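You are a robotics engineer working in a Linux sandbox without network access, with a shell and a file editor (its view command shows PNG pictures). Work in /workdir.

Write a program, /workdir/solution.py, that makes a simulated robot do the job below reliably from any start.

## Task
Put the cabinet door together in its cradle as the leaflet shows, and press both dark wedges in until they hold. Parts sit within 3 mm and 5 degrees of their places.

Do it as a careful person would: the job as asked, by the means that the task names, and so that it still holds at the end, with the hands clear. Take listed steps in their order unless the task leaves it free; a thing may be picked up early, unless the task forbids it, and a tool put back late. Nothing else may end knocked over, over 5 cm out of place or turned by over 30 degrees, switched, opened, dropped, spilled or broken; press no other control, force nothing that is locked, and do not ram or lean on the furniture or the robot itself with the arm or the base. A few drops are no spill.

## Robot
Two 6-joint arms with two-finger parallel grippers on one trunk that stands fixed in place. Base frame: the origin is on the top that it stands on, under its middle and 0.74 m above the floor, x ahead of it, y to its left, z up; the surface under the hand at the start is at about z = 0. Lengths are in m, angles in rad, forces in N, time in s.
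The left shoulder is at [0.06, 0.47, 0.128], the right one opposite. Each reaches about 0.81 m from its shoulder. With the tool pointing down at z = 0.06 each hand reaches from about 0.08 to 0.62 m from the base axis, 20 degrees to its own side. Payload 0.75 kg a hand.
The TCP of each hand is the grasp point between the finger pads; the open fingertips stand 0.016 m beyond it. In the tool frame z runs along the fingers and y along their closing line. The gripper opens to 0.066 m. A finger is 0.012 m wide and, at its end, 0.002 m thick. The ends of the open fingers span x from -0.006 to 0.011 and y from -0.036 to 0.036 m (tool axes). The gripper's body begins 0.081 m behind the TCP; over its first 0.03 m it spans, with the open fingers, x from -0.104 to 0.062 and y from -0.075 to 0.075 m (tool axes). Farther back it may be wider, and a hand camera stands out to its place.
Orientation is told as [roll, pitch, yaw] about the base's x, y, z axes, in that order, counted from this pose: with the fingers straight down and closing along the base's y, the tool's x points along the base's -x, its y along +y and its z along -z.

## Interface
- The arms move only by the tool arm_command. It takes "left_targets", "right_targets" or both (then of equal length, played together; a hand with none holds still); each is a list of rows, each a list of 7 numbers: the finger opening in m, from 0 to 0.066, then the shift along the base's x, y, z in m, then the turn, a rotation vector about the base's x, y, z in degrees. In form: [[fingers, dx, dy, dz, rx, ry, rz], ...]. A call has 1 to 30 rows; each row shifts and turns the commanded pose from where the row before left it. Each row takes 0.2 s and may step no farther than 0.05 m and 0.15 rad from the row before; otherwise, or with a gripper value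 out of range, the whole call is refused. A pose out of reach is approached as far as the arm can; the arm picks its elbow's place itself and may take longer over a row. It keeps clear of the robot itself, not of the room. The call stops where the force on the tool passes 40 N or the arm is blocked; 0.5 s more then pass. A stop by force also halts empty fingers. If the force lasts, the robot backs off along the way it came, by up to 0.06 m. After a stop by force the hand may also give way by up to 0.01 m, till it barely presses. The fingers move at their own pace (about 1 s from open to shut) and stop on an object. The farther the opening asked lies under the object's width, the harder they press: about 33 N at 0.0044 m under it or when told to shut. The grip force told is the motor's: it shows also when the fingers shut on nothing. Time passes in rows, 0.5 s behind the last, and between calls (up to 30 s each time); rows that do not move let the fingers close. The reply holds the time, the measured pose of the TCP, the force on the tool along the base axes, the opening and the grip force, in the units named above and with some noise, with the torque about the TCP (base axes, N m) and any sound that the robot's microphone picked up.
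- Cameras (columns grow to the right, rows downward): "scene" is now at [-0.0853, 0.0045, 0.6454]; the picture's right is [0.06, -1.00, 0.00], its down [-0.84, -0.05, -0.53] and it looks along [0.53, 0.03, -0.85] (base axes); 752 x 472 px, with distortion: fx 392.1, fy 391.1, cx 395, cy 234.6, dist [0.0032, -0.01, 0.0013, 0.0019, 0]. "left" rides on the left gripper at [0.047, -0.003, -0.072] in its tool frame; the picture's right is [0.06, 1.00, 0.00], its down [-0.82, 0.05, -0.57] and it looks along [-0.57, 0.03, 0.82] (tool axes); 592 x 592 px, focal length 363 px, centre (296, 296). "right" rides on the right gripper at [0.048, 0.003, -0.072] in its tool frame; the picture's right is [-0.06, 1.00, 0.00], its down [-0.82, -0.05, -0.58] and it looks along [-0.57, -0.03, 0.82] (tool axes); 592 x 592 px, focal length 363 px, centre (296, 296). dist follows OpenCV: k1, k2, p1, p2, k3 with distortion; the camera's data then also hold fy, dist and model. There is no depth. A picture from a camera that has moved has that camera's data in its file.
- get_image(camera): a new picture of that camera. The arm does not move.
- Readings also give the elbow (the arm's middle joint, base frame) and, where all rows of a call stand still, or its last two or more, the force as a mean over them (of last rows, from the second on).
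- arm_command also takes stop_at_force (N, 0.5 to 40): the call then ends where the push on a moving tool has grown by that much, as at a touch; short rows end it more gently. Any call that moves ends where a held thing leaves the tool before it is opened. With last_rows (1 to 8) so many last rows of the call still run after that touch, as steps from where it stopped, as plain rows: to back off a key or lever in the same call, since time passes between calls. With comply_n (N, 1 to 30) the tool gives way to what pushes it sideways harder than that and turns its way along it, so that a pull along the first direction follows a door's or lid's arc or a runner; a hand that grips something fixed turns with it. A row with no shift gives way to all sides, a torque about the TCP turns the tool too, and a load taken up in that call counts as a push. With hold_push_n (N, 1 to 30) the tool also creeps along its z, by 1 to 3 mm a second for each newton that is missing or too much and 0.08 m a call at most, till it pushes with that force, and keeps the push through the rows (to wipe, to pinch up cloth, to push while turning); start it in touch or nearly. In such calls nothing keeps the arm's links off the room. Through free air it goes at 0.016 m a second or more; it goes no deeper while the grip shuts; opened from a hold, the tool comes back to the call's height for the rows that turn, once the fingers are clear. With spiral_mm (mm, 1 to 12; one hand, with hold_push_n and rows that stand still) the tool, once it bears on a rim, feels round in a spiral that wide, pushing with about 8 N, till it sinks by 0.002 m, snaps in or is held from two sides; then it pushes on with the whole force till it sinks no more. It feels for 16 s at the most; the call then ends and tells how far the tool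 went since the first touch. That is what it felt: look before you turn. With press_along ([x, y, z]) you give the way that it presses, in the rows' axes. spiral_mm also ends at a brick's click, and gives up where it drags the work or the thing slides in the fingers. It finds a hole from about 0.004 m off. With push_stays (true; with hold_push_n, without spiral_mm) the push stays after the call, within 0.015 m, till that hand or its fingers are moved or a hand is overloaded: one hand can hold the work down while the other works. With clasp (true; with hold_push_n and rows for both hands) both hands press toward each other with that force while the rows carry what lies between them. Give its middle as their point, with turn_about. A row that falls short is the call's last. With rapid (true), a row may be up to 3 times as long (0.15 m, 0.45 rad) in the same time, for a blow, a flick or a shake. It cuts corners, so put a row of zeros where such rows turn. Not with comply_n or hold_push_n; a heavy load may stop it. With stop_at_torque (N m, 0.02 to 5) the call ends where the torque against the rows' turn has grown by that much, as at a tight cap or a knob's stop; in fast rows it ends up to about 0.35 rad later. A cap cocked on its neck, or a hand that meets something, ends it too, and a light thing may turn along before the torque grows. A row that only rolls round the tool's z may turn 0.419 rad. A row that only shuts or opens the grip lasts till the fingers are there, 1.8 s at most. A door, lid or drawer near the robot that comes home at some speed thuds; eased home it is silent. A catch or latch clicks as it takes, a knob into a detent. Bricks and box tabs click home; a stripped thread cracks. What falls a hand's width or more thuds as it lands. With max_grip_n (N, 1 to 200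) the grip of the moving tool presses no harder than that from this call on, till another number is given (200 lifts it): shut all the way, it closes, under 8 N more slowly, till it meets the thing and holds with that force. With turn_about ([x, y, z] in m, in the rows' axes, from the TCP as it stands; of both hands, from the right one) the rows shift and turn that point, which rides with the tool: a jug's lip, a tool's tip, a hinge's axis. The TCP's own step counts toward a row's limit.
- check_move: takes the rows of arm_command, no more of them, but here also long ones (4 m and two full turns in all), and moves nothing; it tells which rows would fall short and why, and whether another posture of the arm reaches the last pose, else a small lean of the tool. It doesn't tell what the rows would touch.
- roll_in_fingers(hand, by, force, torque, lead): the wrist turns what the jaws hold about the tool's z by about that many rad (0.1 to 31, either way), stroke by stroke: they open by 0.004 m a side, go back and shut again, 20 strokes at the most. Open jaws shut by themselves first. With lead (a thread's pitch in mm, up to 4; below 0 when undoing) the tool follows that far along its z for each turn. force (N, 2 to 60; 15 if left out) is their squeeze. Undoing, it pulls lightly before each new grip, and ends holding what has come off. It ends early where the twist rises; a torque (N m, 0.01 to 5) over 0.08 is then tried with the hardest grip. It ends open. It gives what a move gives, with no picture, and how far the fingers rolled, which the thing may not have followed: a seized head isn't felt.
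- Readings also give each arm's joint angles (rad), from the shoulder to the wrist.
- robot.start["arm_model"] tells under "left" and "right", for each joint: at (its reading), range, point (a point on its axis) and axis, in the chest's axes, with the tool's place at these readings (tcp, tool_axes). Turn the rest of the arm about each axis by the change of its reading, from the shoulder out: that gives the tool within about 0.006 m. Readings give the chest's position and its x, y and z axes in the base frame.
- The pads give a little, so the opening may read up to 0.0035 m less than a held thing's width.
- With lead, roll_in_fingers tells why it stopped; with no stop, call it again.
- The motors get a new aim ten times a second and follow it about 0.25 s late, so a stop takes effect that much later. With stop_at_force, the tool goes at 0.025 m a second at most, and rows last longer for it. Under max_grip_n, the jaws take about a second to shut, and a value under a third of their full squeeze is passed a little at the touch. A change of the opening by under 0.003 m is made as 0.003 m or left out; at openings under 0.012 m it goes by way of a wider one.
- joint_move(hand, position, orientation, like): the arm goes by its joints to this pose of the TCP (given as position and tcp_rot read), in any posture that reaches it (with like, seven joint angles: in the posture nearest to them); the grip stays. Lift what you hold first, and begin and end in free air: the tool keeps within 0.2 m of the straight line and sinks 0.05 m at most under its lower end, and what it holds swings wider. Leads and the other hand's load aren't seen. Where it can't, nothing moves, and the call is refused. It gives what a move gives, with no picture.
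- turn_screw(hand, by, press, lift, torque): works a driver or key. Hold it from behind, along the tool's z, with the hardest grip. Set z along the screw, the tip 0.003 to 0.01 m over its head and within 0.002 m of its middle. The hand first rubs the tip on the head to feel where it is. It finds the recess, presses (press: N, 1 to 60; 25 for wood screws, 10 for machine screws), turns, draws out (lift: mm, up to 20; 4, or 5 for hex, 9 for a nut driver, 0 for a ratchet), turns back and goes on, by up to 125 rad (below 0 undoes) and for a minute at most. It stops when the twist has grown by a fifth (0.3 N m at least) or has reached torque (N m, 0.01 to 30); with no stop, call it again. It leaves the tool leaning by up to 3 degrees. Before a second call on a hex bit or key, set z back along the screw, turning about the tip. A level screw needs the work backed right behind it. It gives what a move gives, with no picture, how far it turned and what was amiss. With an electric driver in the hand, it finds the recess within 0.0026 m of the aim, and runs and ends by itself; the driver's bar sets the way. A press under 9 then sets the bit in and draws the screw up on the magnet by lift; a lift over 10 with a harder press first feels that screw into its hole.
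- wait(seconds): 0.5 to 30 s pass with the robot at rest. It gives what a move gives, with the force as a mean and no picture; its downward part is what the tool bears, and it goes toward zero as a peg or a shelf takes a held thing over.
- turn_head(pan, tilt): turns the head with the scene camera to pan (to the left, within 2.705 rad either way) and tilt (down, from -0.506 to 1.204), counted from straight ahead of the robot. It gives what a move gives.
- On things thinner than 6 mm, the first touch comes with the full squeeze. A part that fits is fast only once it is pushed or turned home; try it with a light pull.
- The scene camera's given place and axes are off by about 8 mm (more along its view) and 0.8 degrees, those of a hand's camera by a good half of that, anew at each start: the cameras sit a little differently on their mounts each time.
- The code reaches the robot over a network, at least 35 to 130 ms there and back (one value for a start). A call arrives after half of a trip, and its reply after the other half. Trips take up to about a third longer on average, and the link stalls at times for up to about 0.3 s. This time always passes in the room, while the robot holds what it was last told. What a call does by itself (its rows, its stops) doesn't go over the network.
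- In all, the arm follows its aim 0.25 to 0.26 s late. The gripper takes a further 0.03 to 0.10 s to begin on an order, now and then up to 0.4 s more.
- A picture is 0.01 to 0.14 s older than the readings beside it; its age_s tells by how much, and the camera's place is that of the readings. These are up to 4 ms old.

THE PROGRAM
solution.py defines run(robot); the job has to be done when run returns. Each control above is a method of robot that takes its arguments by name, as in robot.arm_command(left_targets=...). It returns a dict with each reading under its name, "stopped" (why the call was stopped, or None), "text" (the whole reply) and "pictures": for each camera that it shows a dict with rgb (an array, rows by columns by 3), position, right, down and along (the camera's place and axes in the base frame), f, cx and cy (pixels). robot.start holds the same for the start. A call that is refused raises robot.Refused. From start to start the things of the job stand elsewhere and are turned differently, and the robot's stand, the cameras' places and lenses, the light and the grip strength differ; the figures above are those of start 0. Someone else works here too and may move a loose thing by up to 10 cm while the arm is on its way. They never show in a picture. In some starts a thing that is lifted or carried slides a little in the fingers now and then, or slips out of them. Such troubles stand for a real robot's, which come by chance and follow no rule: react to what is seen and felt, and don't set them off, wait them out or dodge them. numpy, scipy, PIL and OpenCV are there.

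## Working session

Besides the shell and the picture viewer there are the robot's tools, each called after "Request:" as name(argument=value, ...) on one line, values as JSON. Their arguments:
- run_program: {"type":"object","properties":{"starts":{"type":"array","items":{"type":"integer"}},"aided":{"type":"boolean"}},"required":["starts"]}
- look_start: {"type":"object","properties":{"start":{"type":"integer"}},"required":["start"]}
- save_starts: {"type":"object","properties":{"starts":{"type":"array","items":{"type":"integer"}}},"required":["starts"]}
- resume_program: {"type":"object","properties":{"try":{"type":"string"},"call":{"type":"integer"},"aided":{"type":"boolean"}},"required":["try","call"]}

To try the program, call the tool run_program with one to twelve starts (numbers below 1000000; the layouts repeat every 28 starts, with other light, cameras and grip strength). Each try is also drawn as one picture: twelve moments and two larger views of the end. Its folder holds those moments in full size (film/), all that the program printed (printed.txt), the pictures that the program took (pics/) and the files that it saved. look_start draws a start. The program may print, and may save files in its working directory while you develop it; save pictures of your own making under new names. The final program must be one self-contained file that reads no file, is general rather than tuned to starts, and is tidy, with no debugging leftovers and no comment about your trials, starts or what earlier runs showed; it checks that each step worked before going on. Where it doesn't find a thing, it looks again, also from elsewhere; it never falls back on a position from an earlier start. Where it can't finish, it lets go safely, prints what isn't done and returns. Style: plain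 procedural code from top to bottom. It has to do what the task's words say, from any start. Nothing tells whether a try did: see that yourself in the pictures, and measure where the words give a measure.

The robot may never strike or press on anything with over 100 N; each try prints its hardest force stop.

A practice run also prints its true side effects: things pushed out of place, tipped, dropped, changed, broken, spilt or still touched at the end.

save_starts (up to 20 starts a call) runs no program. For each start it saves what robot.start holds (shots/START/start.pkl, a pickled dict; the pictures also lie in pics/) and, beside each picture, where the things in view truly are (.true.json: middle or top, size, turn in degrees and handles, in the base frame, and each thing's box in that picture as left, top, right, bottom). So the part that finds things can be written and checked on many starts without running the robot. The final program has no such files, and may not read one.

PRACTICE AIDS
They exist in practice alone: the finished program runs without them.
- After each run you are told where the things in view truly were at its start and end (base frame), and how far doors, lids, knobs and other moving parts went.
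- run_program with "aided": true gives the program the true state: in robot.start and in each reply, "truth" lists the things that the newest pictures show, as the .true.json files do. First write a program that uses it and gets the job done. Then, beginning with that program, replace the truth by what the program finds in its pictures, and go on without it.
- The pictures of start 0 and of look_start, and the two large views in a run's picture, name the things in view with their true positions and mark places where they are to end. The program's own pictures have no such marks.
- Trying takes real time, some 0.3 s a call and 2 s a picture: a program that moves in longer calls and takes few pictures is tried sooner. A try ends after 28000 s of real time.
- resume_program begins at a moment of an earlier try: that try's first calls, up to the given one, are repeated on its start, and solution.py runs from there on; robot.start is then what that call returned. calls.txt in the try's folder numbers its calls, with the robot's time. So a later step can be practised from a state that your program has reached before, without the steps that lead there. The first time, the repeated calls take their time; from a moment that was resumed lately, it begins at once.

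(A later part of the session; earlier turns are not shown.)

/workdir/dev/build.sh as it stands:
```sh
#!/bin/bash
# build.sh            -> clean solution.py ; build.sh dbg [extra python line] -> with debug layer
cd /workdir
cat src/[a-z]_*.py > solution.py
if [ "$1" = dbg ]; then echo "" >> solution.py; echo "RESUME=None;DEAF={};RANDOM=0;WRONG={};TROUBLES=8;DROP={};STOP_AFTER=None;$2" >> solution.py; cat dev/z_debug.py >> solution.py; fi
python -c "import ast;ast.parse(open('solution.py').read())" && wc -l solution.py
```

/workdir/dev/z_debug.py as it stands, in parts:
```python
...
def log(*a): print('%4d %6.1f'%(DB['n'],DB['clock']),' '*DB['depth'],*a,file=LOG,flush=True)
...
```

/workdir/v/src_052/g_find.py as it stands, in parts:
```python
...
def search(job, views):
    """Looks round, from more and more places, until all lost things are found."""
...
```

```bash
cd /workdir; python - <<'E'
import glob,re
for f in sorted(glob.glob('runs/053*/log.txt')):
    L=open(f).read().split('\n');print('==',f[5:17]);k=0
    for i,l in enumerate(L):
        if ' scoop panel' in l:
            d=len(l[11:])-len(l[11:].lstrip());out=[];res='';felt=''
            for m in L[i+1:i+70]:
                dd=len(m[11:])-len(m[11:].lstrip())
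                if 'STOPPED' in m or 'TROUBLE' in m: res=m[11:60].strip();break
                if 'SCOOPED' in m: res=re.sub(r' +',' ',m[11:]).strip();break
                if 'feel_down' in m: felt='felt'
                if dd==d+1 and ' steer ' in m: out.append('%.0f'%(sum(float(x)**2 for x in re.search(r'miss \[([^|]*)',m).group(1).split())**.5))
            print(l.split()[0],'scoop',felt,res,'|| lags',' '.join(out))
        elif re.search(r'TEST DROP| drag panel| pick panel|-> truth',l) and k<16: k+=1;print('   ',l.split()[0],re.sub(r' +',' ',l[11:100]).strip())
        elif "can't be found" in l and k<17: k+=4;print('   ',l.split()[0],'not found')
E
```

```text
== 053_start281
    61 -> truth upper stile [-198.2 -107.5 23.4] tilt 0 yaw 104
    61 -> truth upper stile [-7.3 -4.5 1.6] tilt 0 yaw 104
    61 -> truth end rail [-4.4 -1.1 0.4] tilt 90 yaw 34
    61 -> truth middle rail [-1.3 -2.9 0.5] tilt 90 yaw 66
    61 -> truth end rail [-3.5 -4.8 1.1] tilt 90 yaw 161
    63 pick panel 1 right clx ap[ 0. 1. -0.3] pin[0 0 0] cost 0.2
    86 TEST DROP
    103 -> truth raised panel [-11.1 -1.1 0.2] tilt 90 yaw -88
105 scoop felt SCOOPED clx ap[ 0. -1. 0.] pin[ 0 56 -2] is clx ap[-0.1 -1. 0.3] pin[ 0 54 -5] || lags 6 5 3 2 1 1 1 3
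    134 TEST DROP
    151 -> truth raised panel [-10.7 -1.6 0.4] tilt 113 yaw -126
    153 pick panel 1 right clx ap[ 0. -0.3 1. ] pin[0 0 0] cost 0.0
    176 TEST DROP
    191 -> truth raised panel [-10.6 -1.3 -0. ] tilt 90 yaw -86
193 scoop felt SCOOPED clx ap[ 0. -1. 0.] pin[ 0 56 -2] is clx ap[-0.1 -1. 0.1] pin[ 1 48 -7] || lags 4 4 2 1 0 1 0 2
    219 TEST DROP
    236 -> truth raised panel [-11.3 -2.9 0.2] tilt 90 yaw 89
238 scoop  TROUBLE the panel is not where it was || lags 1 1 1 1 1 1 1 1
    277 -> truth raised panel [-11.3 -2.5 0.6] tilt 90 yaw 88
279 scoop felt SCOOPED clx ap[ 0. -1. 0.] pin[ 0 62 2] is clx ap[-0.1 -1. -0. ] pin[ 1 53 3] || lags 4 4 2 2 1 1 1 1
== 053_start282
    59 -> truth middle rail [-195.2 252.1 5.2] tilt 90 yaw 9
    59 -> truth upper stile [ -4.6 -11.7 0.9] tilt 0 yaw 69
    59 -> truth middle rail [-6.6 -9.2 1. ] tilt 90 yaw 9
    59 -> truth end rail [ -5.7 -10.2 0.4] tilt 90 yaw 160
    59 -> truth end rail [ -6.5 -12.1 -0. ] tilt 90 yaw 57
    61 pick panel 1 right clx ap[ 0. 1. -0.3] pin[0 0 0] cost 0.2
    84 TEST DROP
    102 -> truth raised panel [-3.5 -9.3 2.7] tilt 48 yaw -94
    104 pick panel 1 right clx ap[ 0. -0.3 1. ] pin[0 0 0] cost 0.1
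    127 TEST DROP
    142 -> truth raised panel [ -2. -10.7 0.5] tilt 67 yaw -59
    144 pick panel 1 right clx ap[-0. -1. 0.] pin[0 0 0] cost 0.1
    167 TEST DROP
    184 -> truth raised panel [-2.3 -8.7 0.2] tilt 90 yaw 132
186 scoop felt SCOOPED clx ap[0. 1. 0.] pin[ 0 -56 -2] is clx ap[-0. 1. 0.] pin[ 0 -60 -2] || lags 8 5 1 1 4 1 2 2 5
    210 TEST DROP
    225 -> truth raised panel [ 63. 11.8 -63.2] tilt 92 yaw 56
    307 not found
== 053_start283
    67 -> truth end rail [-210.1 8.5 16. ] tilt 90 yaw 103
    73 -> truth end rail [-189.9 12.5 38.6] tilt 90 yaw 103
    73 -> truth upper stile [-9.1 -7.3 1. ] tilt 0 yaw 104
    73 -> truth middle rail [ -6.7 -11. 0.5] tilt 98 yaw -134
    73 -> truth end rail [ -6.5 -12.2 0.7] tilt 90 yaw 46
    73 -> truth end rail [ -9.8 -12.7 1. ] tilt 90 yaw 103
    75 pick panel 1 right clx ap[-0. -0.3 -1. ] pin[ 0 0 14] cost 0.2
    98 TEST DROP
    112 -> truth raised panel [-15.1 -18.8 -11.5] tilt 90 yaw 58
    116 -> truth raised panel [-22.3 -8.8 0.8] tilt 90 yaw 58
118 scoop felt SCOOPED clx ap[ 0. 0. -1.] pin[ 0 -2 69] is clx ap[-0. 0. -1.] pin[ 1 -3 62] || lags 3 3 1 3 1 1 1 2
    146 TEST DROP
    163 -> truth raised panel [-22.3 -10.8 0.7] tilt 90 yaw 48
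165 scoop felt SCOOPED clx ap[0. 1. 0.] pin[ 0 -62 2] is clx ap[-0. 1. -0.] pin[ 1 -61 2] || lags 1 5 1 2 2 1 1 2
    195 TEST DROP
    220 -> truth middle rail [ 56.5 9.7 -22.5] tilt 98 yaw -134
    226 -> truth middle rail [ 52.3 23.5 -46. ] tilt 98 yaw -134
    264 not found
== 053_start284
    65 -> truth end rail [-192.4 139.3 8.9] tilt 90 yaw 142
    65 -> truth upper stile [6.9 4.8 0.8] tilt 0 yaw 84
    65 -> truth end rail [7.1 7. 0.8] tilt 90 yaw 142
    65 -> truth middle rail [7. 7.2 0.5] tilt 90 yaw 137
    65 -> truth end rail [7.1 6.7 0.5] tilt 90 yaw -11
    67 pick panel 1 right clx ap[ 0. 1. -0.3] pin[0 0 0] cost 0.2
    90 TEST DROP
    105 -> truth raised panel [11. 4.8 -0.1] tilt 115 yaw -52
107 scoop  SCOOPED clx ap[ 0. 0. -1.] pin[ 0 2 32] is clx ap[-0. 0. -1.] pin[-2 7 21] || lags 1 1 2 1 1 1 1 4
    132 TEST DROP
    148 -> truth raised panel [ 30.6 -33.2 -56.3] tilt 90 yaw -61
    154 -> truth raised panel [ 22.8 -21.9 -52.1] tilt 90 yaw -61
    160 -> truth raised panel [ 21.6 -24.7 -59. ] tilt 90 yaw -61
    166 -> truth raised panel [ 23.9 -19.9 -51.6] tilt 90 yaw -61
    172 -> truth raised panel [ 9.9 -0.1 -34.1] tilt 90 yaw -61
    176 -> truth raised panel [ 23.2 -17.1 -43.4] tilt 90 yaw -61
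    182 -> truth raised panel [10. -5.1 0.6] tilt 90 yaw -61
    222 not found
272 scoop felt SCOOPED clx ap[ 0. 0. -1.] pin[ 0 2 63] is clx ap[-0. -0. -1.] pin[ 0 2 67] || lags 5 1 1 1 1 1 0 2
== 053_start286
    59 -> truth end rail [-222.7 98. 5.6] tilt 90 yaw -50
    59 -> truth upper stile [2. 8.5 0.9] tilt 0 yaw -86
    59 -> truth end rail [2.4 7.4 1.4] tilt 90 yaw -50
    59 -> truth middle rail [3.4 7.1 0.8] tilt 90 yaw 71
    59 -> truth end rail [2.8 7.7 0.2] tilt 90 yaw 148
    61 pick panel 1 right clx ap[ 0. 0. -1.] pin[0 0 0] cost 0.1
    83 TEST DROP
    97 -> truth raised panel [1.5 7.7 0.6] tilt 90 yaw -150
99 scoop felt SCOOPED clx ap[ 0. 0. -1.] pin[ 0 -2 69] is clx ap[-0. -0. -1.] pin[ 0 -2 69] || lags 6 4 2 1 3 0 2 1 3
    125 TEST DROP
    140 -> truth raised panel [1.3 7.1 0.3] tilt 90 yaw -150
142 scoop felt SCOOPED clx ap[0. 0. 1.] pin[ 0 2 -69] is clx ap[-0. 0. 1.] pin[ 1 2 -69] || lags 8 4 0 2 3 2 2 2 3
    172 TEST DROP
    187 -> truth raised panel [1.9 7.9 0. ] tilt 90 yaw -152
    189 drag panel 1
219 scoop felt SCOOPED clx ap[0. 0. 1.] pin[ 0 2 -63] is clx ap[-0. 0. 1.] pin[ 0 2 -68] || lags 9 7 5 3 4 3 2 3 4 5
    243 TEST DROP
    258 -> truth raised panel [1.7 7.6 0.2] tilt 90 yaw -177
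260 scoop felt SCOOPED clx ap[0. 0. 1.] pin[ 0 2 -69] is clx ap[-0.1 -0. 1. ] pin[ -1 3 -70] || lags 7 4 9 3 2 1 1 1 1 2 4
== 053_start287
    63 -> truth raised panel [-208.2 -186.1 77. ] tilt 1 yaw -90
    63 -> truth upper stile [14.1 14.6 0.7] tilt 0 yaw -85
    63 -> truth end rail [13.6 16. 0.4] tilt 90 yaw 89
    63 -> truth end rail [13.8 16.3 0.8] tilt 90 yaw -65
    63 -> truth middle rail [ 8.2 22.4 -13.4] tilt 90 yaw -83
    67 -> truth middle rail [11.9 15. 0.4] tilt 90 yaw -83
    69 pick panel 1 right clx ap[ 0. -0. -1.] pin[0 0 0] cost 0.2
    91 TEST DROP
    105 -> truth raised panel [15.3 15.4 -0.1] tilt 90 yaw 0
107 scoop felt SCOOPED clx ap[ 0. 0. -1.] pin[ 0 2 63] is clx ap[-0. 0. -1.] pin[ 0 -4 70] || lags 5 8 3 5 1 6 10
    133 TEST DROP
    149 -> truth raised panel [15.8 15.1 0.6] tilt 88 yaw 161
151 scoop  TROUBLE the panel is not where it was || lags 2 1 1 1 0 1 1 1
    193 -> truth raised panel [15.8 14.3 0.3] tilt 90 yaw 177
    193 -> truth upper stile [14.1 14.2 1.1] tilt 0 yaw -91
195 scoop  SCOOPED clx ap[ 0. 0. -1.] pin[ 0 -2 63] is clx ap[-0. -0. -1.] pin[ 0 0 66] || lags 3 2 2 4 3 1 2 7
    250 TEST DROP
    266 -> truth raised panel [15.7 16.1 0. ] tilt 90 yaw 164
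    268 drag panel 1
418 scoop felt SCOOPED clx ap[ 0. 0. -1.] pin[ 0 2 69] is clx ap[-0. 0. -1.] pin[ 0 3 64] || lags 6 3 6 2 7 12
== 053_start288
    56 -> truth end rail [-201. 173.2 5.1] tilt 90 yaw -148
    56 -> truth upper stile [-16.2 3. 1.4] tilt 0 yaw -103
    56 -> truth end rail [-16.2 1.8 0.6] tilt 90 yaw 125
    56 -> truth end rail [-16.1 3.1 0.8] tilt 90 yaw -148
    56 -> truth middle rail [-17. 2.9 0.5] tilt 90 yaw 105
    58 pick panel 1 right clx ap[ 0. 0.3 -1. ] pin[ 0 0 14] cost 0.2
    81 TEST DROP
    98 -> truth raised panel [-16.4 2.6 -0.1] tilt 90 yaw -11
100 scoop felt SCOOPED clx ap[ 0. 0. -1.] pin[ 0 2 63] is clx ap[-0. 0. -1.] pin[ 0 0 68] || lags 8 4 7 2 1 1 1 1 2 0 4
    164 TEST DROP
    181 -> truth raised panel [-16.1 2.6 0.1] tilt 90 yaw 180
183 scoop  SCOOPED clx ap[0. 0. 1.] pin[ 0 -2 -52] is clx ap[-0.1 0. 1. ] pin[ 1 -10 -60] || lags 1 1 1 2 2 1 1 4
    234 TEST DROP
    253 -> truth raised panel [-373.7 95.9 21.1] tilt 1 yaw -90
    255 pick panel 1 right clx ap[ 0. -0.3 1. ] pin[0 0 0] cost 0.2
    281 pick panel 1 right clx ap[ 0. -0.3 1. ] pin[ 0 10 0] cost 0.3
    303 pick panel 1 right clx ap[-0. 0.9 0.5] pin[ 0 -10 0] cost 0.3
315 scoop  TROUBLE the panel is not where it was || lags 1 2 1 3 2 2 1 1
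    345 -> truth upper stile [-118. 114.6 -163.3] tilt 90 yaw -103
    417 not found
== 053_start290
    60 -> truth end rail [-208.3 81.1 13.7] tilt 90 yaw 48
    60 -> truth upper stile [-8.3 8.6 0.9] tilt 0 yaw -95
    60 -> truth end rail [-8.4 10.5 0.5] tilt 90 yaw 48
    60 -> truth middle rail [-10.2 11.4 0.1] tilt 90 yaw 152
    60 -> truth end rail [-8.8 11.2 0.2] tilt 101 yaw -44
    62 pick panel 1 right clx ap[ 0. 0.3 -1. ] pin[ 0 0 14] cost 0.2
    85 TEST DROP
    100 -> truth raised panel [26.8 5.9 36.3] tilt 24 yaw -90
    104 -> truth raised panel [-4.3 9.3 0.9] tilt 24 yaw -90
    106 pick panel 1 left clx ap[ 0. -1. -0.3] pin[ 0 20 -14] cost 0.8
    130 TEST DROP
    148 -> truth raised panel [-7.1 10.6 -0.1] tilt 90 yaw -24
    150 drag panel 1
183 scoop felt SCOOPED clx ap[0. 1. 0.] pin[ 0 -56 -2] is clx ap[-0. 1. 0.] pin[ 0 -57 -6] || lags 7 5 4 1 4 1 2 2 3
    207 TEST DROP
    222 -> truth raised panel [-6.3 10.8 0.2] tilt 90 yaw 4
224 scoop felt SCOOPED clx ap[0. 0. 1.] pin[ 0 -2 -63] is clx ap[-0. -0. 1.] pin[ 0 -3 -69] || lags 7 6 5 3 1 4 1 1 1 4
    254 TEST DROP
301 scoop felt SCOOPED clx ap[ 0. 0. -1.] pin[ 0 -2 69] is clx ap[-0. -0. -1.] pin[ 0 -2 68] || lags 8 5 4 2 4 2 1 2 4
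```

```bash
cd /workdir && rm -rf v/src_054 && cp -r src v/src_054 && dev/build.sh && cp solution.py v/sol_054_clean.py && awk 'length>120' solution.py | wc -l; grep -nE "pickle|open\(|debug|RANDOM|truth|DB\[" solution.py
```

```text
2664 solution.py
0
```

Request:
run_program(starts=[293,294,295,296,297,298,299,300,301,302,303,304])

```text
start 293: the program ran to its end; ended at 891 s after 890 calls; force stops 0; side effects: none; picture: runs/054_start293/film.png
truly, at the start (base frame, m): upper stile middle [0.134, 0.068, 0.023], turned -76.0 degrees; end rail middle [0.424, 0.067, 0.01], turned 28.0 degrees; middle rail middle [0.49, 0.321, 0.01], turned 137.0 degrees; end rail middle [0.334, 0.459, 0.01], turned -112.0 degrees; raised panel middle [0.334, -0.3, 0.074], turned -90.0 degrees; raised panel middle [0.398, -0.3, 0.074], turned -90.0 degrees; dark wedge middle [0.25, -0.258, 0.028], turned -90.0 degrees; dark wedge middle [0.25, -0.302, 0.028], turned -90.0 degrees; lower stile middle [0.315, 0.03, 0.035], turned -90.0 degrees; door leaflet middle [0.67, 0.167, 0.133], turned -83.0 degrees
truly, at the end (base frame, m): upper stile middle [0.315, 0.03, 0.2], turned -90.0 degrees; end rail middle [0.315, -0.12, 0.117], turned 90.0 degrees; middle rail middle [0.315, 0.03, 0.117], turned 90.0 degrees; end rail middle [0.315, 0.18, 0.117], turned -90.0 degrees; raised panel middle [0.315, -0.046, 0.116], turned -90.0 degrees; raised panel middle [0.315, 0.105, 0.116], turned -90.0 degrees; dark wedge middle [0.315, 0.199, 0.216], turned -90.0 degrees; dark wedge middle [0.315, -0.139, 0.216], turned 89.0 degrees
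Trouble: the rail has shifted.
The door is together and both wedges hold.

start 294: the program ran to its end; ended at 824 s after 780 calls; force stops 0; side effects: none; picture: runs/054_start294/film.png
truly, at the start (base frame, m): upper stile middle [0.207, -0.11, 0.023], turned -79.0 degrees; end rail middle [0.517, 0.148, 0.01], turned -95.0 degrees; middle rail middle [0.224, 0.3, 0.01], turned -89.0 degrees; end rail middle [0.402, 0.004, 0.01], turned -15.0 degrees; raised panel middle [0.334, -0.4, 0.074], turned -90.0 degrees; raised panel middle [0.398, -0.4, 0.074], turned -90.0 degrees; dark wedge middle [0.25, -0.358, 0.028], turned -90.0 degrees; dark wedge middle [0.25, -0.402, 0.028], turned -90.0 degrees; lower stile middle [0.315, -0.07, 0.035], turned -90.0 degrees; door leaflet middle [0.61, -0.177, 0.133], turned -73.0 degrees
truly, at the end (base frame, m): upper stile middle [0.315, -0.07, 0.2], turned 90.0 degrees; end rail middle [0.315, -0.22, 0.117], turned 90.0 degrees; middle rail middle [0.315, -0.07, 0.117], turned -90.0 degrees; end rail middle [0.315, 0.08, 0.117], turned -90.0 degrees; raised panel middle [0.315, -0.145, 0.116], turned -90.0 degrees; raised panel middle [0.315, 0.005, 0.116], turned 90.0 degrees; dark wedge middle [0.315, -0.239, 0.216], turned 90.0 degrees; dark wedge middle [0.315, 0.099, 0.216], turned 90.0 degrees
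The door is together and both wedges hold.

start 295: the program ran to its end; ended at 850 s after 832 calls; force stops 0; side effects: none; picture: runs/054_start295/film.png
truly, at the start (base frame, m): upper stile middle [0.157, 0.102, 0.023], turned -93.0 degrees; end rail middle [0.32, 0.458, 0.01], turned -139.0 degrees; middle rail middle [0.246, 0.08, 0.01], turned 171.0 degrees; end rail middle [0.588, 0.292, 0.023], turned -119.0 degrees; raised panel middle [0.334, -0.3, 0.074], turned -90.0 degrees; raised panel middle [0.398, -0.3, 0.074], turned -90.0 degrees; dark wedge middle [0.25, -0.258, 0.028], turned -90.0 degrees; dark wedge middle [0.25, -0.302, 0.028], turned -90.0 degrees; lower stile middle [0.315, 0.03, 0.035], turned -90.0 degrees; door leaflet middle [0.594, -0.099, 0.133], turned -77.0 degrees
truly, at the end (base frame, m): upper stile middle [0.315, 0.03, 0.2], turned -90.0 degrees; end rail middle [0.315, -0.12, 0.117], turned 90.0 degrees; middle rail middle [0.315, 0.03, 0.117], turned -90.0 degrees; end rail middle [0.315, 0.18, 0.117], turned -90.0 degrees; raised panel middle [0.315, -0.046, 0.116], turned -90.0 degrees; raised panel middle [0.315, 0.104, 0.116], turned -90.0 degrees; dark wedge middle [0.315, 0.199, 0.216], turned -93.0 degrees; dark wedge middle [0.315, -0.139, 0.216], turned 91.0 degrees
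The door is together and both wedges hold.

start 296: the program ran to its end; ended at 891 s after 857 calls; force stops 0; side effects: none; picture: runs/054_start296/film.png
truly, at the start (base frame, m): upper stile middle [0.198, -0.001, 0.023], turned 99.0 degrees; end rail middle [0.544, 0.323, 0.01], turned -11.0 degrees; middle rail middle [0.345, 0.402, 0.01], turned -71.0 degrees; end rail middle [0.624, 0.498, 0.01], turned 63.0 degrees; raised panel middle [0.334, -0.3, 0.074], turned -90.0 degrees; raised panel middle [0.398, -0.3, 0.074], turned -90.0 degrees; dark wedge middle [0.25, -0.258, 0.028], turned -90.0 degrees; dark wedge middle [0.25, -0.302, 0.028], turned -90.0 degrees; lower stile middle [0.315, 0.03, 0.035], turned -90.0 degrees; door leaflet middle [0.645, -0.047, 0.133], turned -92.0 degrees
truly, at the end (base frame, m): upper stile middle [0.315, 0.03, 0.2], turned 90.0 degrees; end rail middle [0.315, 0.18, 0.117], turned -90.0 degrees; middle rail middle [0.315, 0.03, 0.117], turned -90.0 degrees; end rail middle [0.315, -0.12, 0.117], turned 90.0 degrees; raised panel middle [0.315, -0.044, 0.116], turned -90.0 degrees; raised panel middle [0.315, 0.106, 0.116], turned 90.0 degrees; dark wedge middle [0.315, 0.199, 0.216], turned -90.0 degrees; dark wedge middle [0.315, -0.139, 0.216], turned 90.0 degrees
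The door is together and both wedges hold.

start 297: the program ran to its end; ended at 867 s after 783 calls; force stops 0; side effects: none; picture: runs/054_start297/film.png
truly, at the start (base frame, m): upper stile middle [0.245, -0.069, 0.023], turned -91.0 degrees; end rail middle [0.152, -0.08, 0.01], turned 4.0 degrees; middle rail middle [0.494, 0.222, 0.01], turned 147.0 degrees; end rail middle [0.19, 0.331, 0.01], turned 116.0 degrees; raised panel middle [0.334, -0.4, 0.074], turned -90.0 degrees; raised panel middle [0.398, -0.4, 0.074], turned -90.0 degrees; dark wedge middle [0.25, -0.358, 0.028], turned -90.0 degrees; dark wedge middle [0.25, -0.402, 0.028], turned -90.0 degrees; lower stile middle [0.315, -0.07, 0.035], turned -90.0 degrees; door leaflet middle [0.646, -0.138, 0.133], turned -77.0 degrees
truly, at the end (base frame, m): upper stile middle [0.315, -0.07, 0.2], turned 90.0 degrees; end rail middle [0.315, 0.081, 0.117], turned -90.0 degrees; middle rail middle [0.315, -0.07, 0.117], turned 90.0 degrees; end rail middle [0.315, -0.22, 0.117], turned 90.0 degrees; raised panel middle [0.315, -0.145, 0.116], turned -90.0 degrees; raised panel middle [0.315, 0.006, 0.116], turned -90.0 degrees; dark wedge middle [0.315, -0.239, 0.216], turned 89.0 degrees; dark wedge middle [0.315, 0.099, 0.216], turned 91.0 degrees
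The door is together and both wedges hold.

start 298: the program ran to its end; ended at 974 s after 889 calls; force stops 0; side effects: none; picture: runs/054_start298/film.png
truly, at the start (base frame, m): upper stile middle [0.107, 0.049, 0.023], turned -95.0 degrees; end rail middle [0.5, 0.352, 0.01], turned 173.0 degrees; middle rail middle [0.202, 0.005, 0.01], turned -6.0 degrees; raised panel middle [0.334, -0.3, 0.074], turned -90.0 degrees; raised panel middle [0.398, -0.3, 0.074], turned -90.0 degrees; dark wedge middle [0.25, -0.258, 0.028], turned -90.0 degrees; dark wedge middle [0.25, -0.302, 0.028], turned -90.0 degrees; lower stile middle [0.315, 0.03, 0.035], turned -90.0 degrees; door leaflet middle [0.681, 0.095, 0.133], turned -93.0 degrees
truly, at the end (base frame, m): upper stile middle [0.315, 0.03, 0.2], turned -90.0 degrees; end rail middle [0.315, 0.18, 0.117], turned -90.0 degrees; middle rail middle [0.315, 0.03, 0.117], turned -90.0 degrees; end rail middle [0.315, -0.12, 0.117], turned 90.0 degrees; raised panel middle [0.315, -0.046, 0.116], turned -90.0 degrees; raised panel middle [0.315, 0.104, 0.116], turned 90.0 degrees; dark wedge middle [0.315, 0.199, 0.216], turned 90.0 degrees; dark wedge middle [0.315, -0.139, 0.216], turned 90.0 degrees
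The door is together and both wedges hold.

start 299: the program ran to its end; ended at 897 s after 812 calls; force stops 0; side effects: none; picture: runs/054_start299/film.png
truly, at the start (base frame, m): upper stile middle [0.232, 0.028, 0.023], turned -92.0 degrees; end rail middle [0.471, 0.112, 0.01], turned 24.0 degrees; middle rail middle [0.471, 0.2, 0.02], turned -114.0 degrees; end rail middle [0.127, 0.017, 0.01], turned 179.0 degrees; raised panel middle [0.334, -0.35, 0.074], turned -90.0 degrees; raised panel middle [0.398, -0.35, 0.074], turned -90.0 degrees; dark wedge middle [0.25, -0.308, 0.028], turned -90.0 degrees; dark wedge middle [0.25, -0.352, 0.028], turned -90.0 degrees; lower stile middle [0.315, -0.02, 0.035], turned -90.0 degrees; door leaflet middle [0.69, -0.033, 0.133], turned -89.0 degrees
truly, at the end (base frame, m): upper stile middle [0.315, -0.02, 0.2], turned -90.0 degrees; end rail middle [0.315, -0.17, 0.117], turned 90.0 degrees; middle rail middle [0.315, -0.02, 0.117], turned -90.0 degrees; end rail middle [0.315, 0.13, 0.117], turned -90.0 degrees; raised panel middle [0.315, -0.094, 0.116], turned -90.0 degrees; raised panel middle [0.315, 0.055, 0.116], turned -90.0 degrees; dark wedge middle [0.315, -0.189, 0.216], turned 89.0 degrees; dark wedge middle [0.315, 0.149, 0.216], turned 90.0 degrees
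The door is together and both wedges hold.

start 300: the program ran to its end; ended at 943 s after 854 calls; force stops 0; side effects: none; picture: runs/054_start300/film.png
truly, at the start (base frame, m): upper stile middle [0.192, 0.03, 0.023], turned -90.0 degrees; end rail middle [0.093, 0.079, 0.01], turned 3.0 degrees; middle rail middle [0.295, 0.456, 0.01], turned 58.0 degrees; end rail middle [0.403, 0.191, 0.01], turned -29.0 degrees; raised panel middle [0.284, -0.3, 0.074], turned -90.0 degrees; raised panel middle [0.348, -0.3, 0.074], turned -90.0 degrees; dark wedge middle [0.2, -0.258, 0.028], turned -90.0 degrees; dark wedge middle [0.2, -0.302, 0.028], turned -90.0 degrees; lower stile middle [0.265, 0.03, 0.035], turned -90.0 degrees; door leaflet middle [0.627, -0.058, 0.133], turned -86.0 degrees
truly, at the end (base frame, m): upper stile middle [0.265, 0.031, 0.2], turned 90.0 degrees; end rail middle [0.265, -0.12, 0.117], turned 90.0 degrees; middle rail middle [0.265, 0.03, 0.117], turned 90.0 degrees; end rail middle [0.265, 0.18, 0.117], turned -90.0 degrees; raised panel middle [0.265, -0.045, 0.116], turned -90.0 degrees; raised panel middle [0.265, 0.105, 0.116], turned 90.0 degrees; dark wedge middle [0.265, 0.2, 0.216], turned -91.0 degrees; dark wedge middle [0.265, -0.138, 0.216], turned 90.0 degrees
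The door is together and both wedges hold.

start 301: the program ran to its end; ended at 830 s after 810 calls; force stops 0; side effects: none; picture: runs/054_start301/film.png
truly, at the start (base frame, m): upper stile middle [0.176, 0.057, 0.023], turned 79.0 degrees; end rail middle [0.446, 0.398, 0.01], turned -102.0 degrees; middle rail middle [0.435, 0.212, 0.01], turned 156.0 degrees; end rail middle [0.445, -0.067, 0.01], turned 163.0 degrees; raised panel middle [0.334, -0.3, 0.074], turned -90.0 degrees; raised panel middle [0.398, -0.3, 0.074], turned -90.0 degrees; dark wedge middle [0.25, -0.258, 0.028], turned -90.0 degrees; dark wedge middle [0.25, -0.302, 0.028], turned -90.0 degrees; lower stile middle [0.315, 0.03, 0.035], turned -90.0 degrees; door leaflet middle [0.641, 0.16, 0.133], turned -93.0 degrees
truly, at the end (base frame, m): upper stile middle [0.315, 0.03, 0.2], turned 90.0 degrees; end rail middle [0.315, 0.18, 0.117], turned -90.0 degrees; middle rail middle [0.315, 0.03, 0.117], turned 90.0 degrees; end rail middle [0.315, -0.12, 0.117], turned 90.0 degrees; raised panel middle [0.315, -0.046, 0.116], turned -90.0 degrees; raised panel middle [0.315, 0.106, 0.116], turned -90.0 degrees; dark wedge middle [0.315, 0.199, 0.216], turned 90.0 degrees; dark wedge middle [0.315, -0.139, 0.216], turned 91.0 degrees
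The door is together and both wedges hold.

start 302: the program ran to its end; ended at 904 s after 818 calls; force stops 0; side effects: none; picture: runs/054_start302/film.png
truly, at the start (base frame, m): upper stile middle [0.474, -0.108, 0.023], turned 117.0 degrees; end rail middle [0.125, 0.315, 0.01], turned 110.0 degrees; middle rail middle [0.533, 0.206, 0.01], turned -3.0 degrees; end rail middle [0.301, 0.127, 0.073], turned -179.0 degrees; raised panel middle [0.334, -0.4, 0.074], turned -90.0 degrees; raised panel middle [0.398, -0.4, 0.074], turned -90.0 degrees; dark wedge middle [0.25, -0.358, 0.028], turned -90.0 degrees; dark wedge middle [0.25, -0.402, 0.028], turned -90.0 degrees; lower stile middle [0.315, -0.071, 0.035], turned -90.0 degrees; door leaflet middle [0.684, -0.07, 0.133], turned -90.0 degrees
truly, at the end (base frame, m): upper stile middle [0.315, -0.07, 0.2], turned 90.0 degrees; end rail middle [0.315, -0.22, 0.117], turned 90.0 degrees; middle rail middle [0.315, -0.07, 0.117], turned -90.0 degrees; end rail middle [0.315, 0.08, 0.117], turned -90.0 degrees; raised panel middle [0.315, -0.146, 0.116], turned -90.0 degrees; raised panel middle [0.315, 0.004, 0.116], turned 90.0 degrees; dark wedge middle [0.315, -0.239, 0.216], turned 91.0 degrees; dark wedge middle [0.316, 0.099, 0.216], turned 90.0 degrees
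The door is together and both wedges hold.

start 303: the program ran to its end; ended at 1028 s after 925 calls; force stops 0; side effects: none; picture: runs/054_start303/film.png
truly, at the start (base frame, m): upper stile middle [0.378, 0.068, 0.023], turned -107.0 degrees; end rail middle [0.013, 0.119, 0.01], turned 105.0 degrees; middle rail middle [0.392, 0.345, 0.01], turned -25.0 degrees; end rail middle [0.128, 0.167, 0.017], turned 12.0 degrees; raised panel middle [0.234, -0.3, 0.074], turned -90.0 degrees; raised panel middle [0.298, -0.3, 0.074], turned -90.0 degrees; dark wedge middle [0.15, -0.258, 0.028], turned -90.0 degrees; dark wedge middle [0.15, -0.302, 0.028], turned -90.0 degrees; lower stile middle [0.215, 0.03, 0.035], turned -90.0 degrees; door leaflet middle [0.582, -0.004, 0.133], turned -89.0 degrees
truly, at the end (base frame, m): upper stile middle [0.215, 0.031, 0.2], turned 90.0 degrees; end rail middle [0.215, -0.12, 0.117], turned 90.0 degrees; middle rail middle [0.215, 0.03, 0.117], turned 90.0 degrees; end rail middle [0.215, 0.18, 0.117], turned -90.0 degrees; raised panel middle [0.215, -0.046, 0.116], turned -90.0 degrees; raised panel middle [0.215, 0.104, 0.116], turned -90.0 degrees; dark wedge middle [0.215, -0.138, 0.216], turned 91.0 degrees; dark wedge middle [0.215, 0.2, 0.216], turned 92.0 degrees
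Trouble: the wedge slipped out of the hand.
The door is together and both wedges hold.

start 304: the program ran to its end; ended at 925 s after 858 calls; force stops 0; side effects: none; picture: runs/054_start304/film.png
truly, at the start (base frame, m): upper stile middle [0.412, -0.113, 0.023], turned 109.0 degrees; end rail middle [0.33, 0.378, 0.01], turned 176.0 degrees; middle rail middle [0.123, -0.122, 0.01], turned -153.0 degrees; end rail middle [0.166, 0.123, 0.034], turned 100.0 degrees; raised panel middle [0.284, -0.4, 0.074], turned -90.0 degrees; raised panel middle [0.348, -0.4, 0.074], turned -90.0 degrees; dark wedge middle [0.2, -0.358, 0.028], turned -90.0 degrees; dark wedge middle [0.2, -0.402, 0.028], turned -90.0 degrees; lower stile middle [0.265, -0.07, 0.035], turned -90.0 degrees
truly, at the end (base frame, m): upper stile middle [0.265, -0.069, 0.2], turned -90.0 degrees; end rail middle [0.265, -0.219, 0.117], turned 90.0 degrees; middle rail middle [0.265, -0.069, 0.117], turned -90.0 degrees; end rail middle [0.265, 0.081, 0.117], turned -90.0 degrees; raised panel middle [0.265, -0.145, 0.116], turned 90.0 degrees; raised panel middle [0.265, 0.005, 0.116], turned -90.0 degrees; dark wedge middle [0.265, -0.239, 0.216], turned 90.0 degrees; dark wedge middle [0.265, 0.1, 0.216], turned 90.0 degrees
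Trouble: the rail slipped out of the hand.
Trouble: a move was stopped: stopped (right hand): the held thing left the tool; the commanded pose is now the measured one.
Trouble: the rail slipped out of the hand.
The door is together and both wedges hold.
```

```bash
cd /workdir && cmp solution.py v/sol_054_clean.py && echo "solution.py is the tested clean file"; cat runs/054_start304/printed.txt
```

```text
solution.py is the tested clean file
Trouble: the rail slipped out of the hand.
Trouble: a move was stopped: stopped (right hand): the held thing left the tool; the commanded pose is now the measured one.
Trouble: the rail slipped out of the hand.
The door is together and both wedges hold.
```

View /workdir/runs/054_start304/film.png

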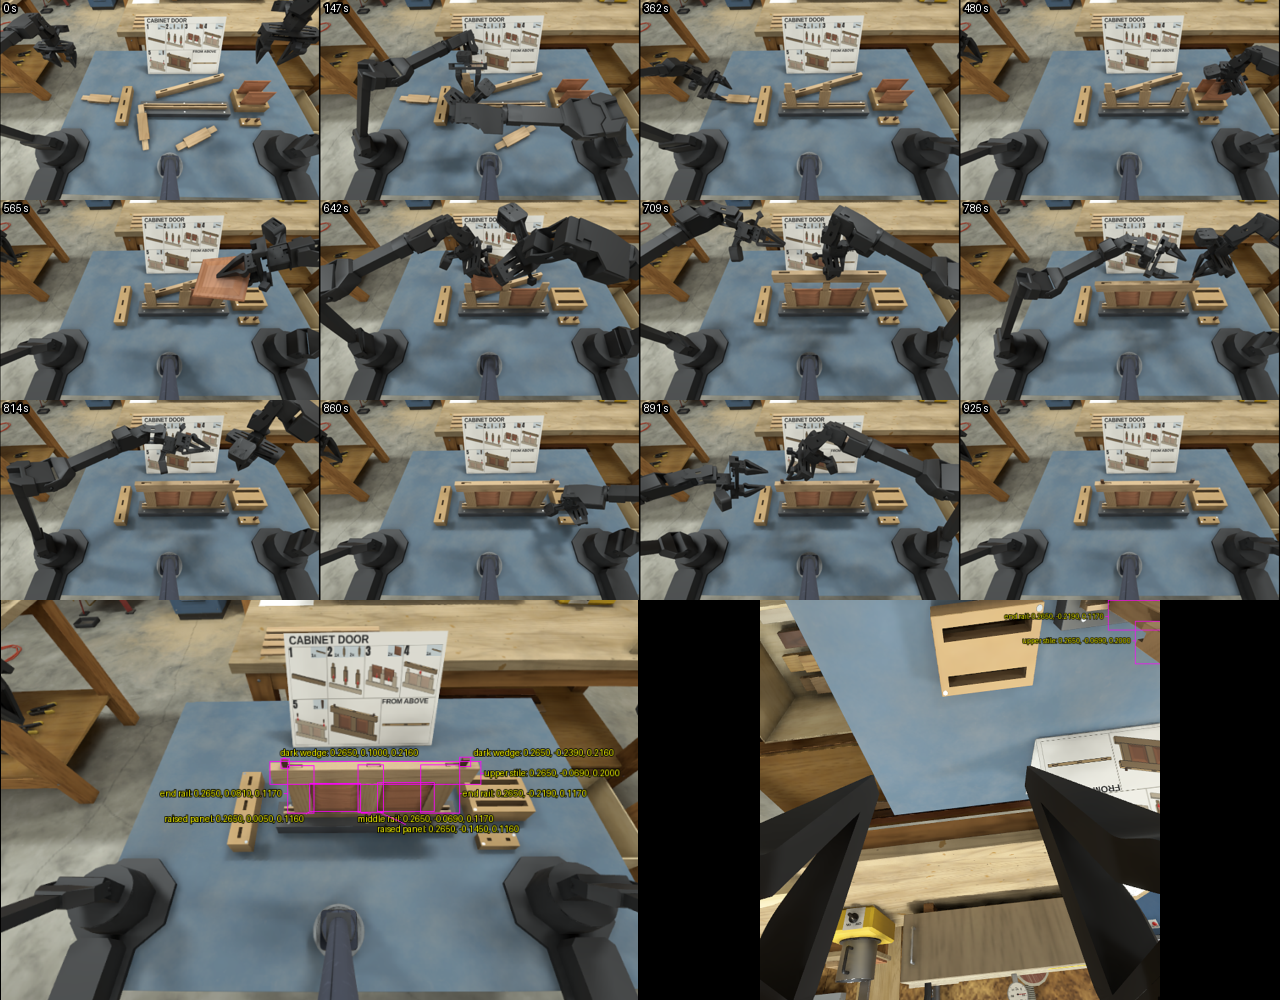

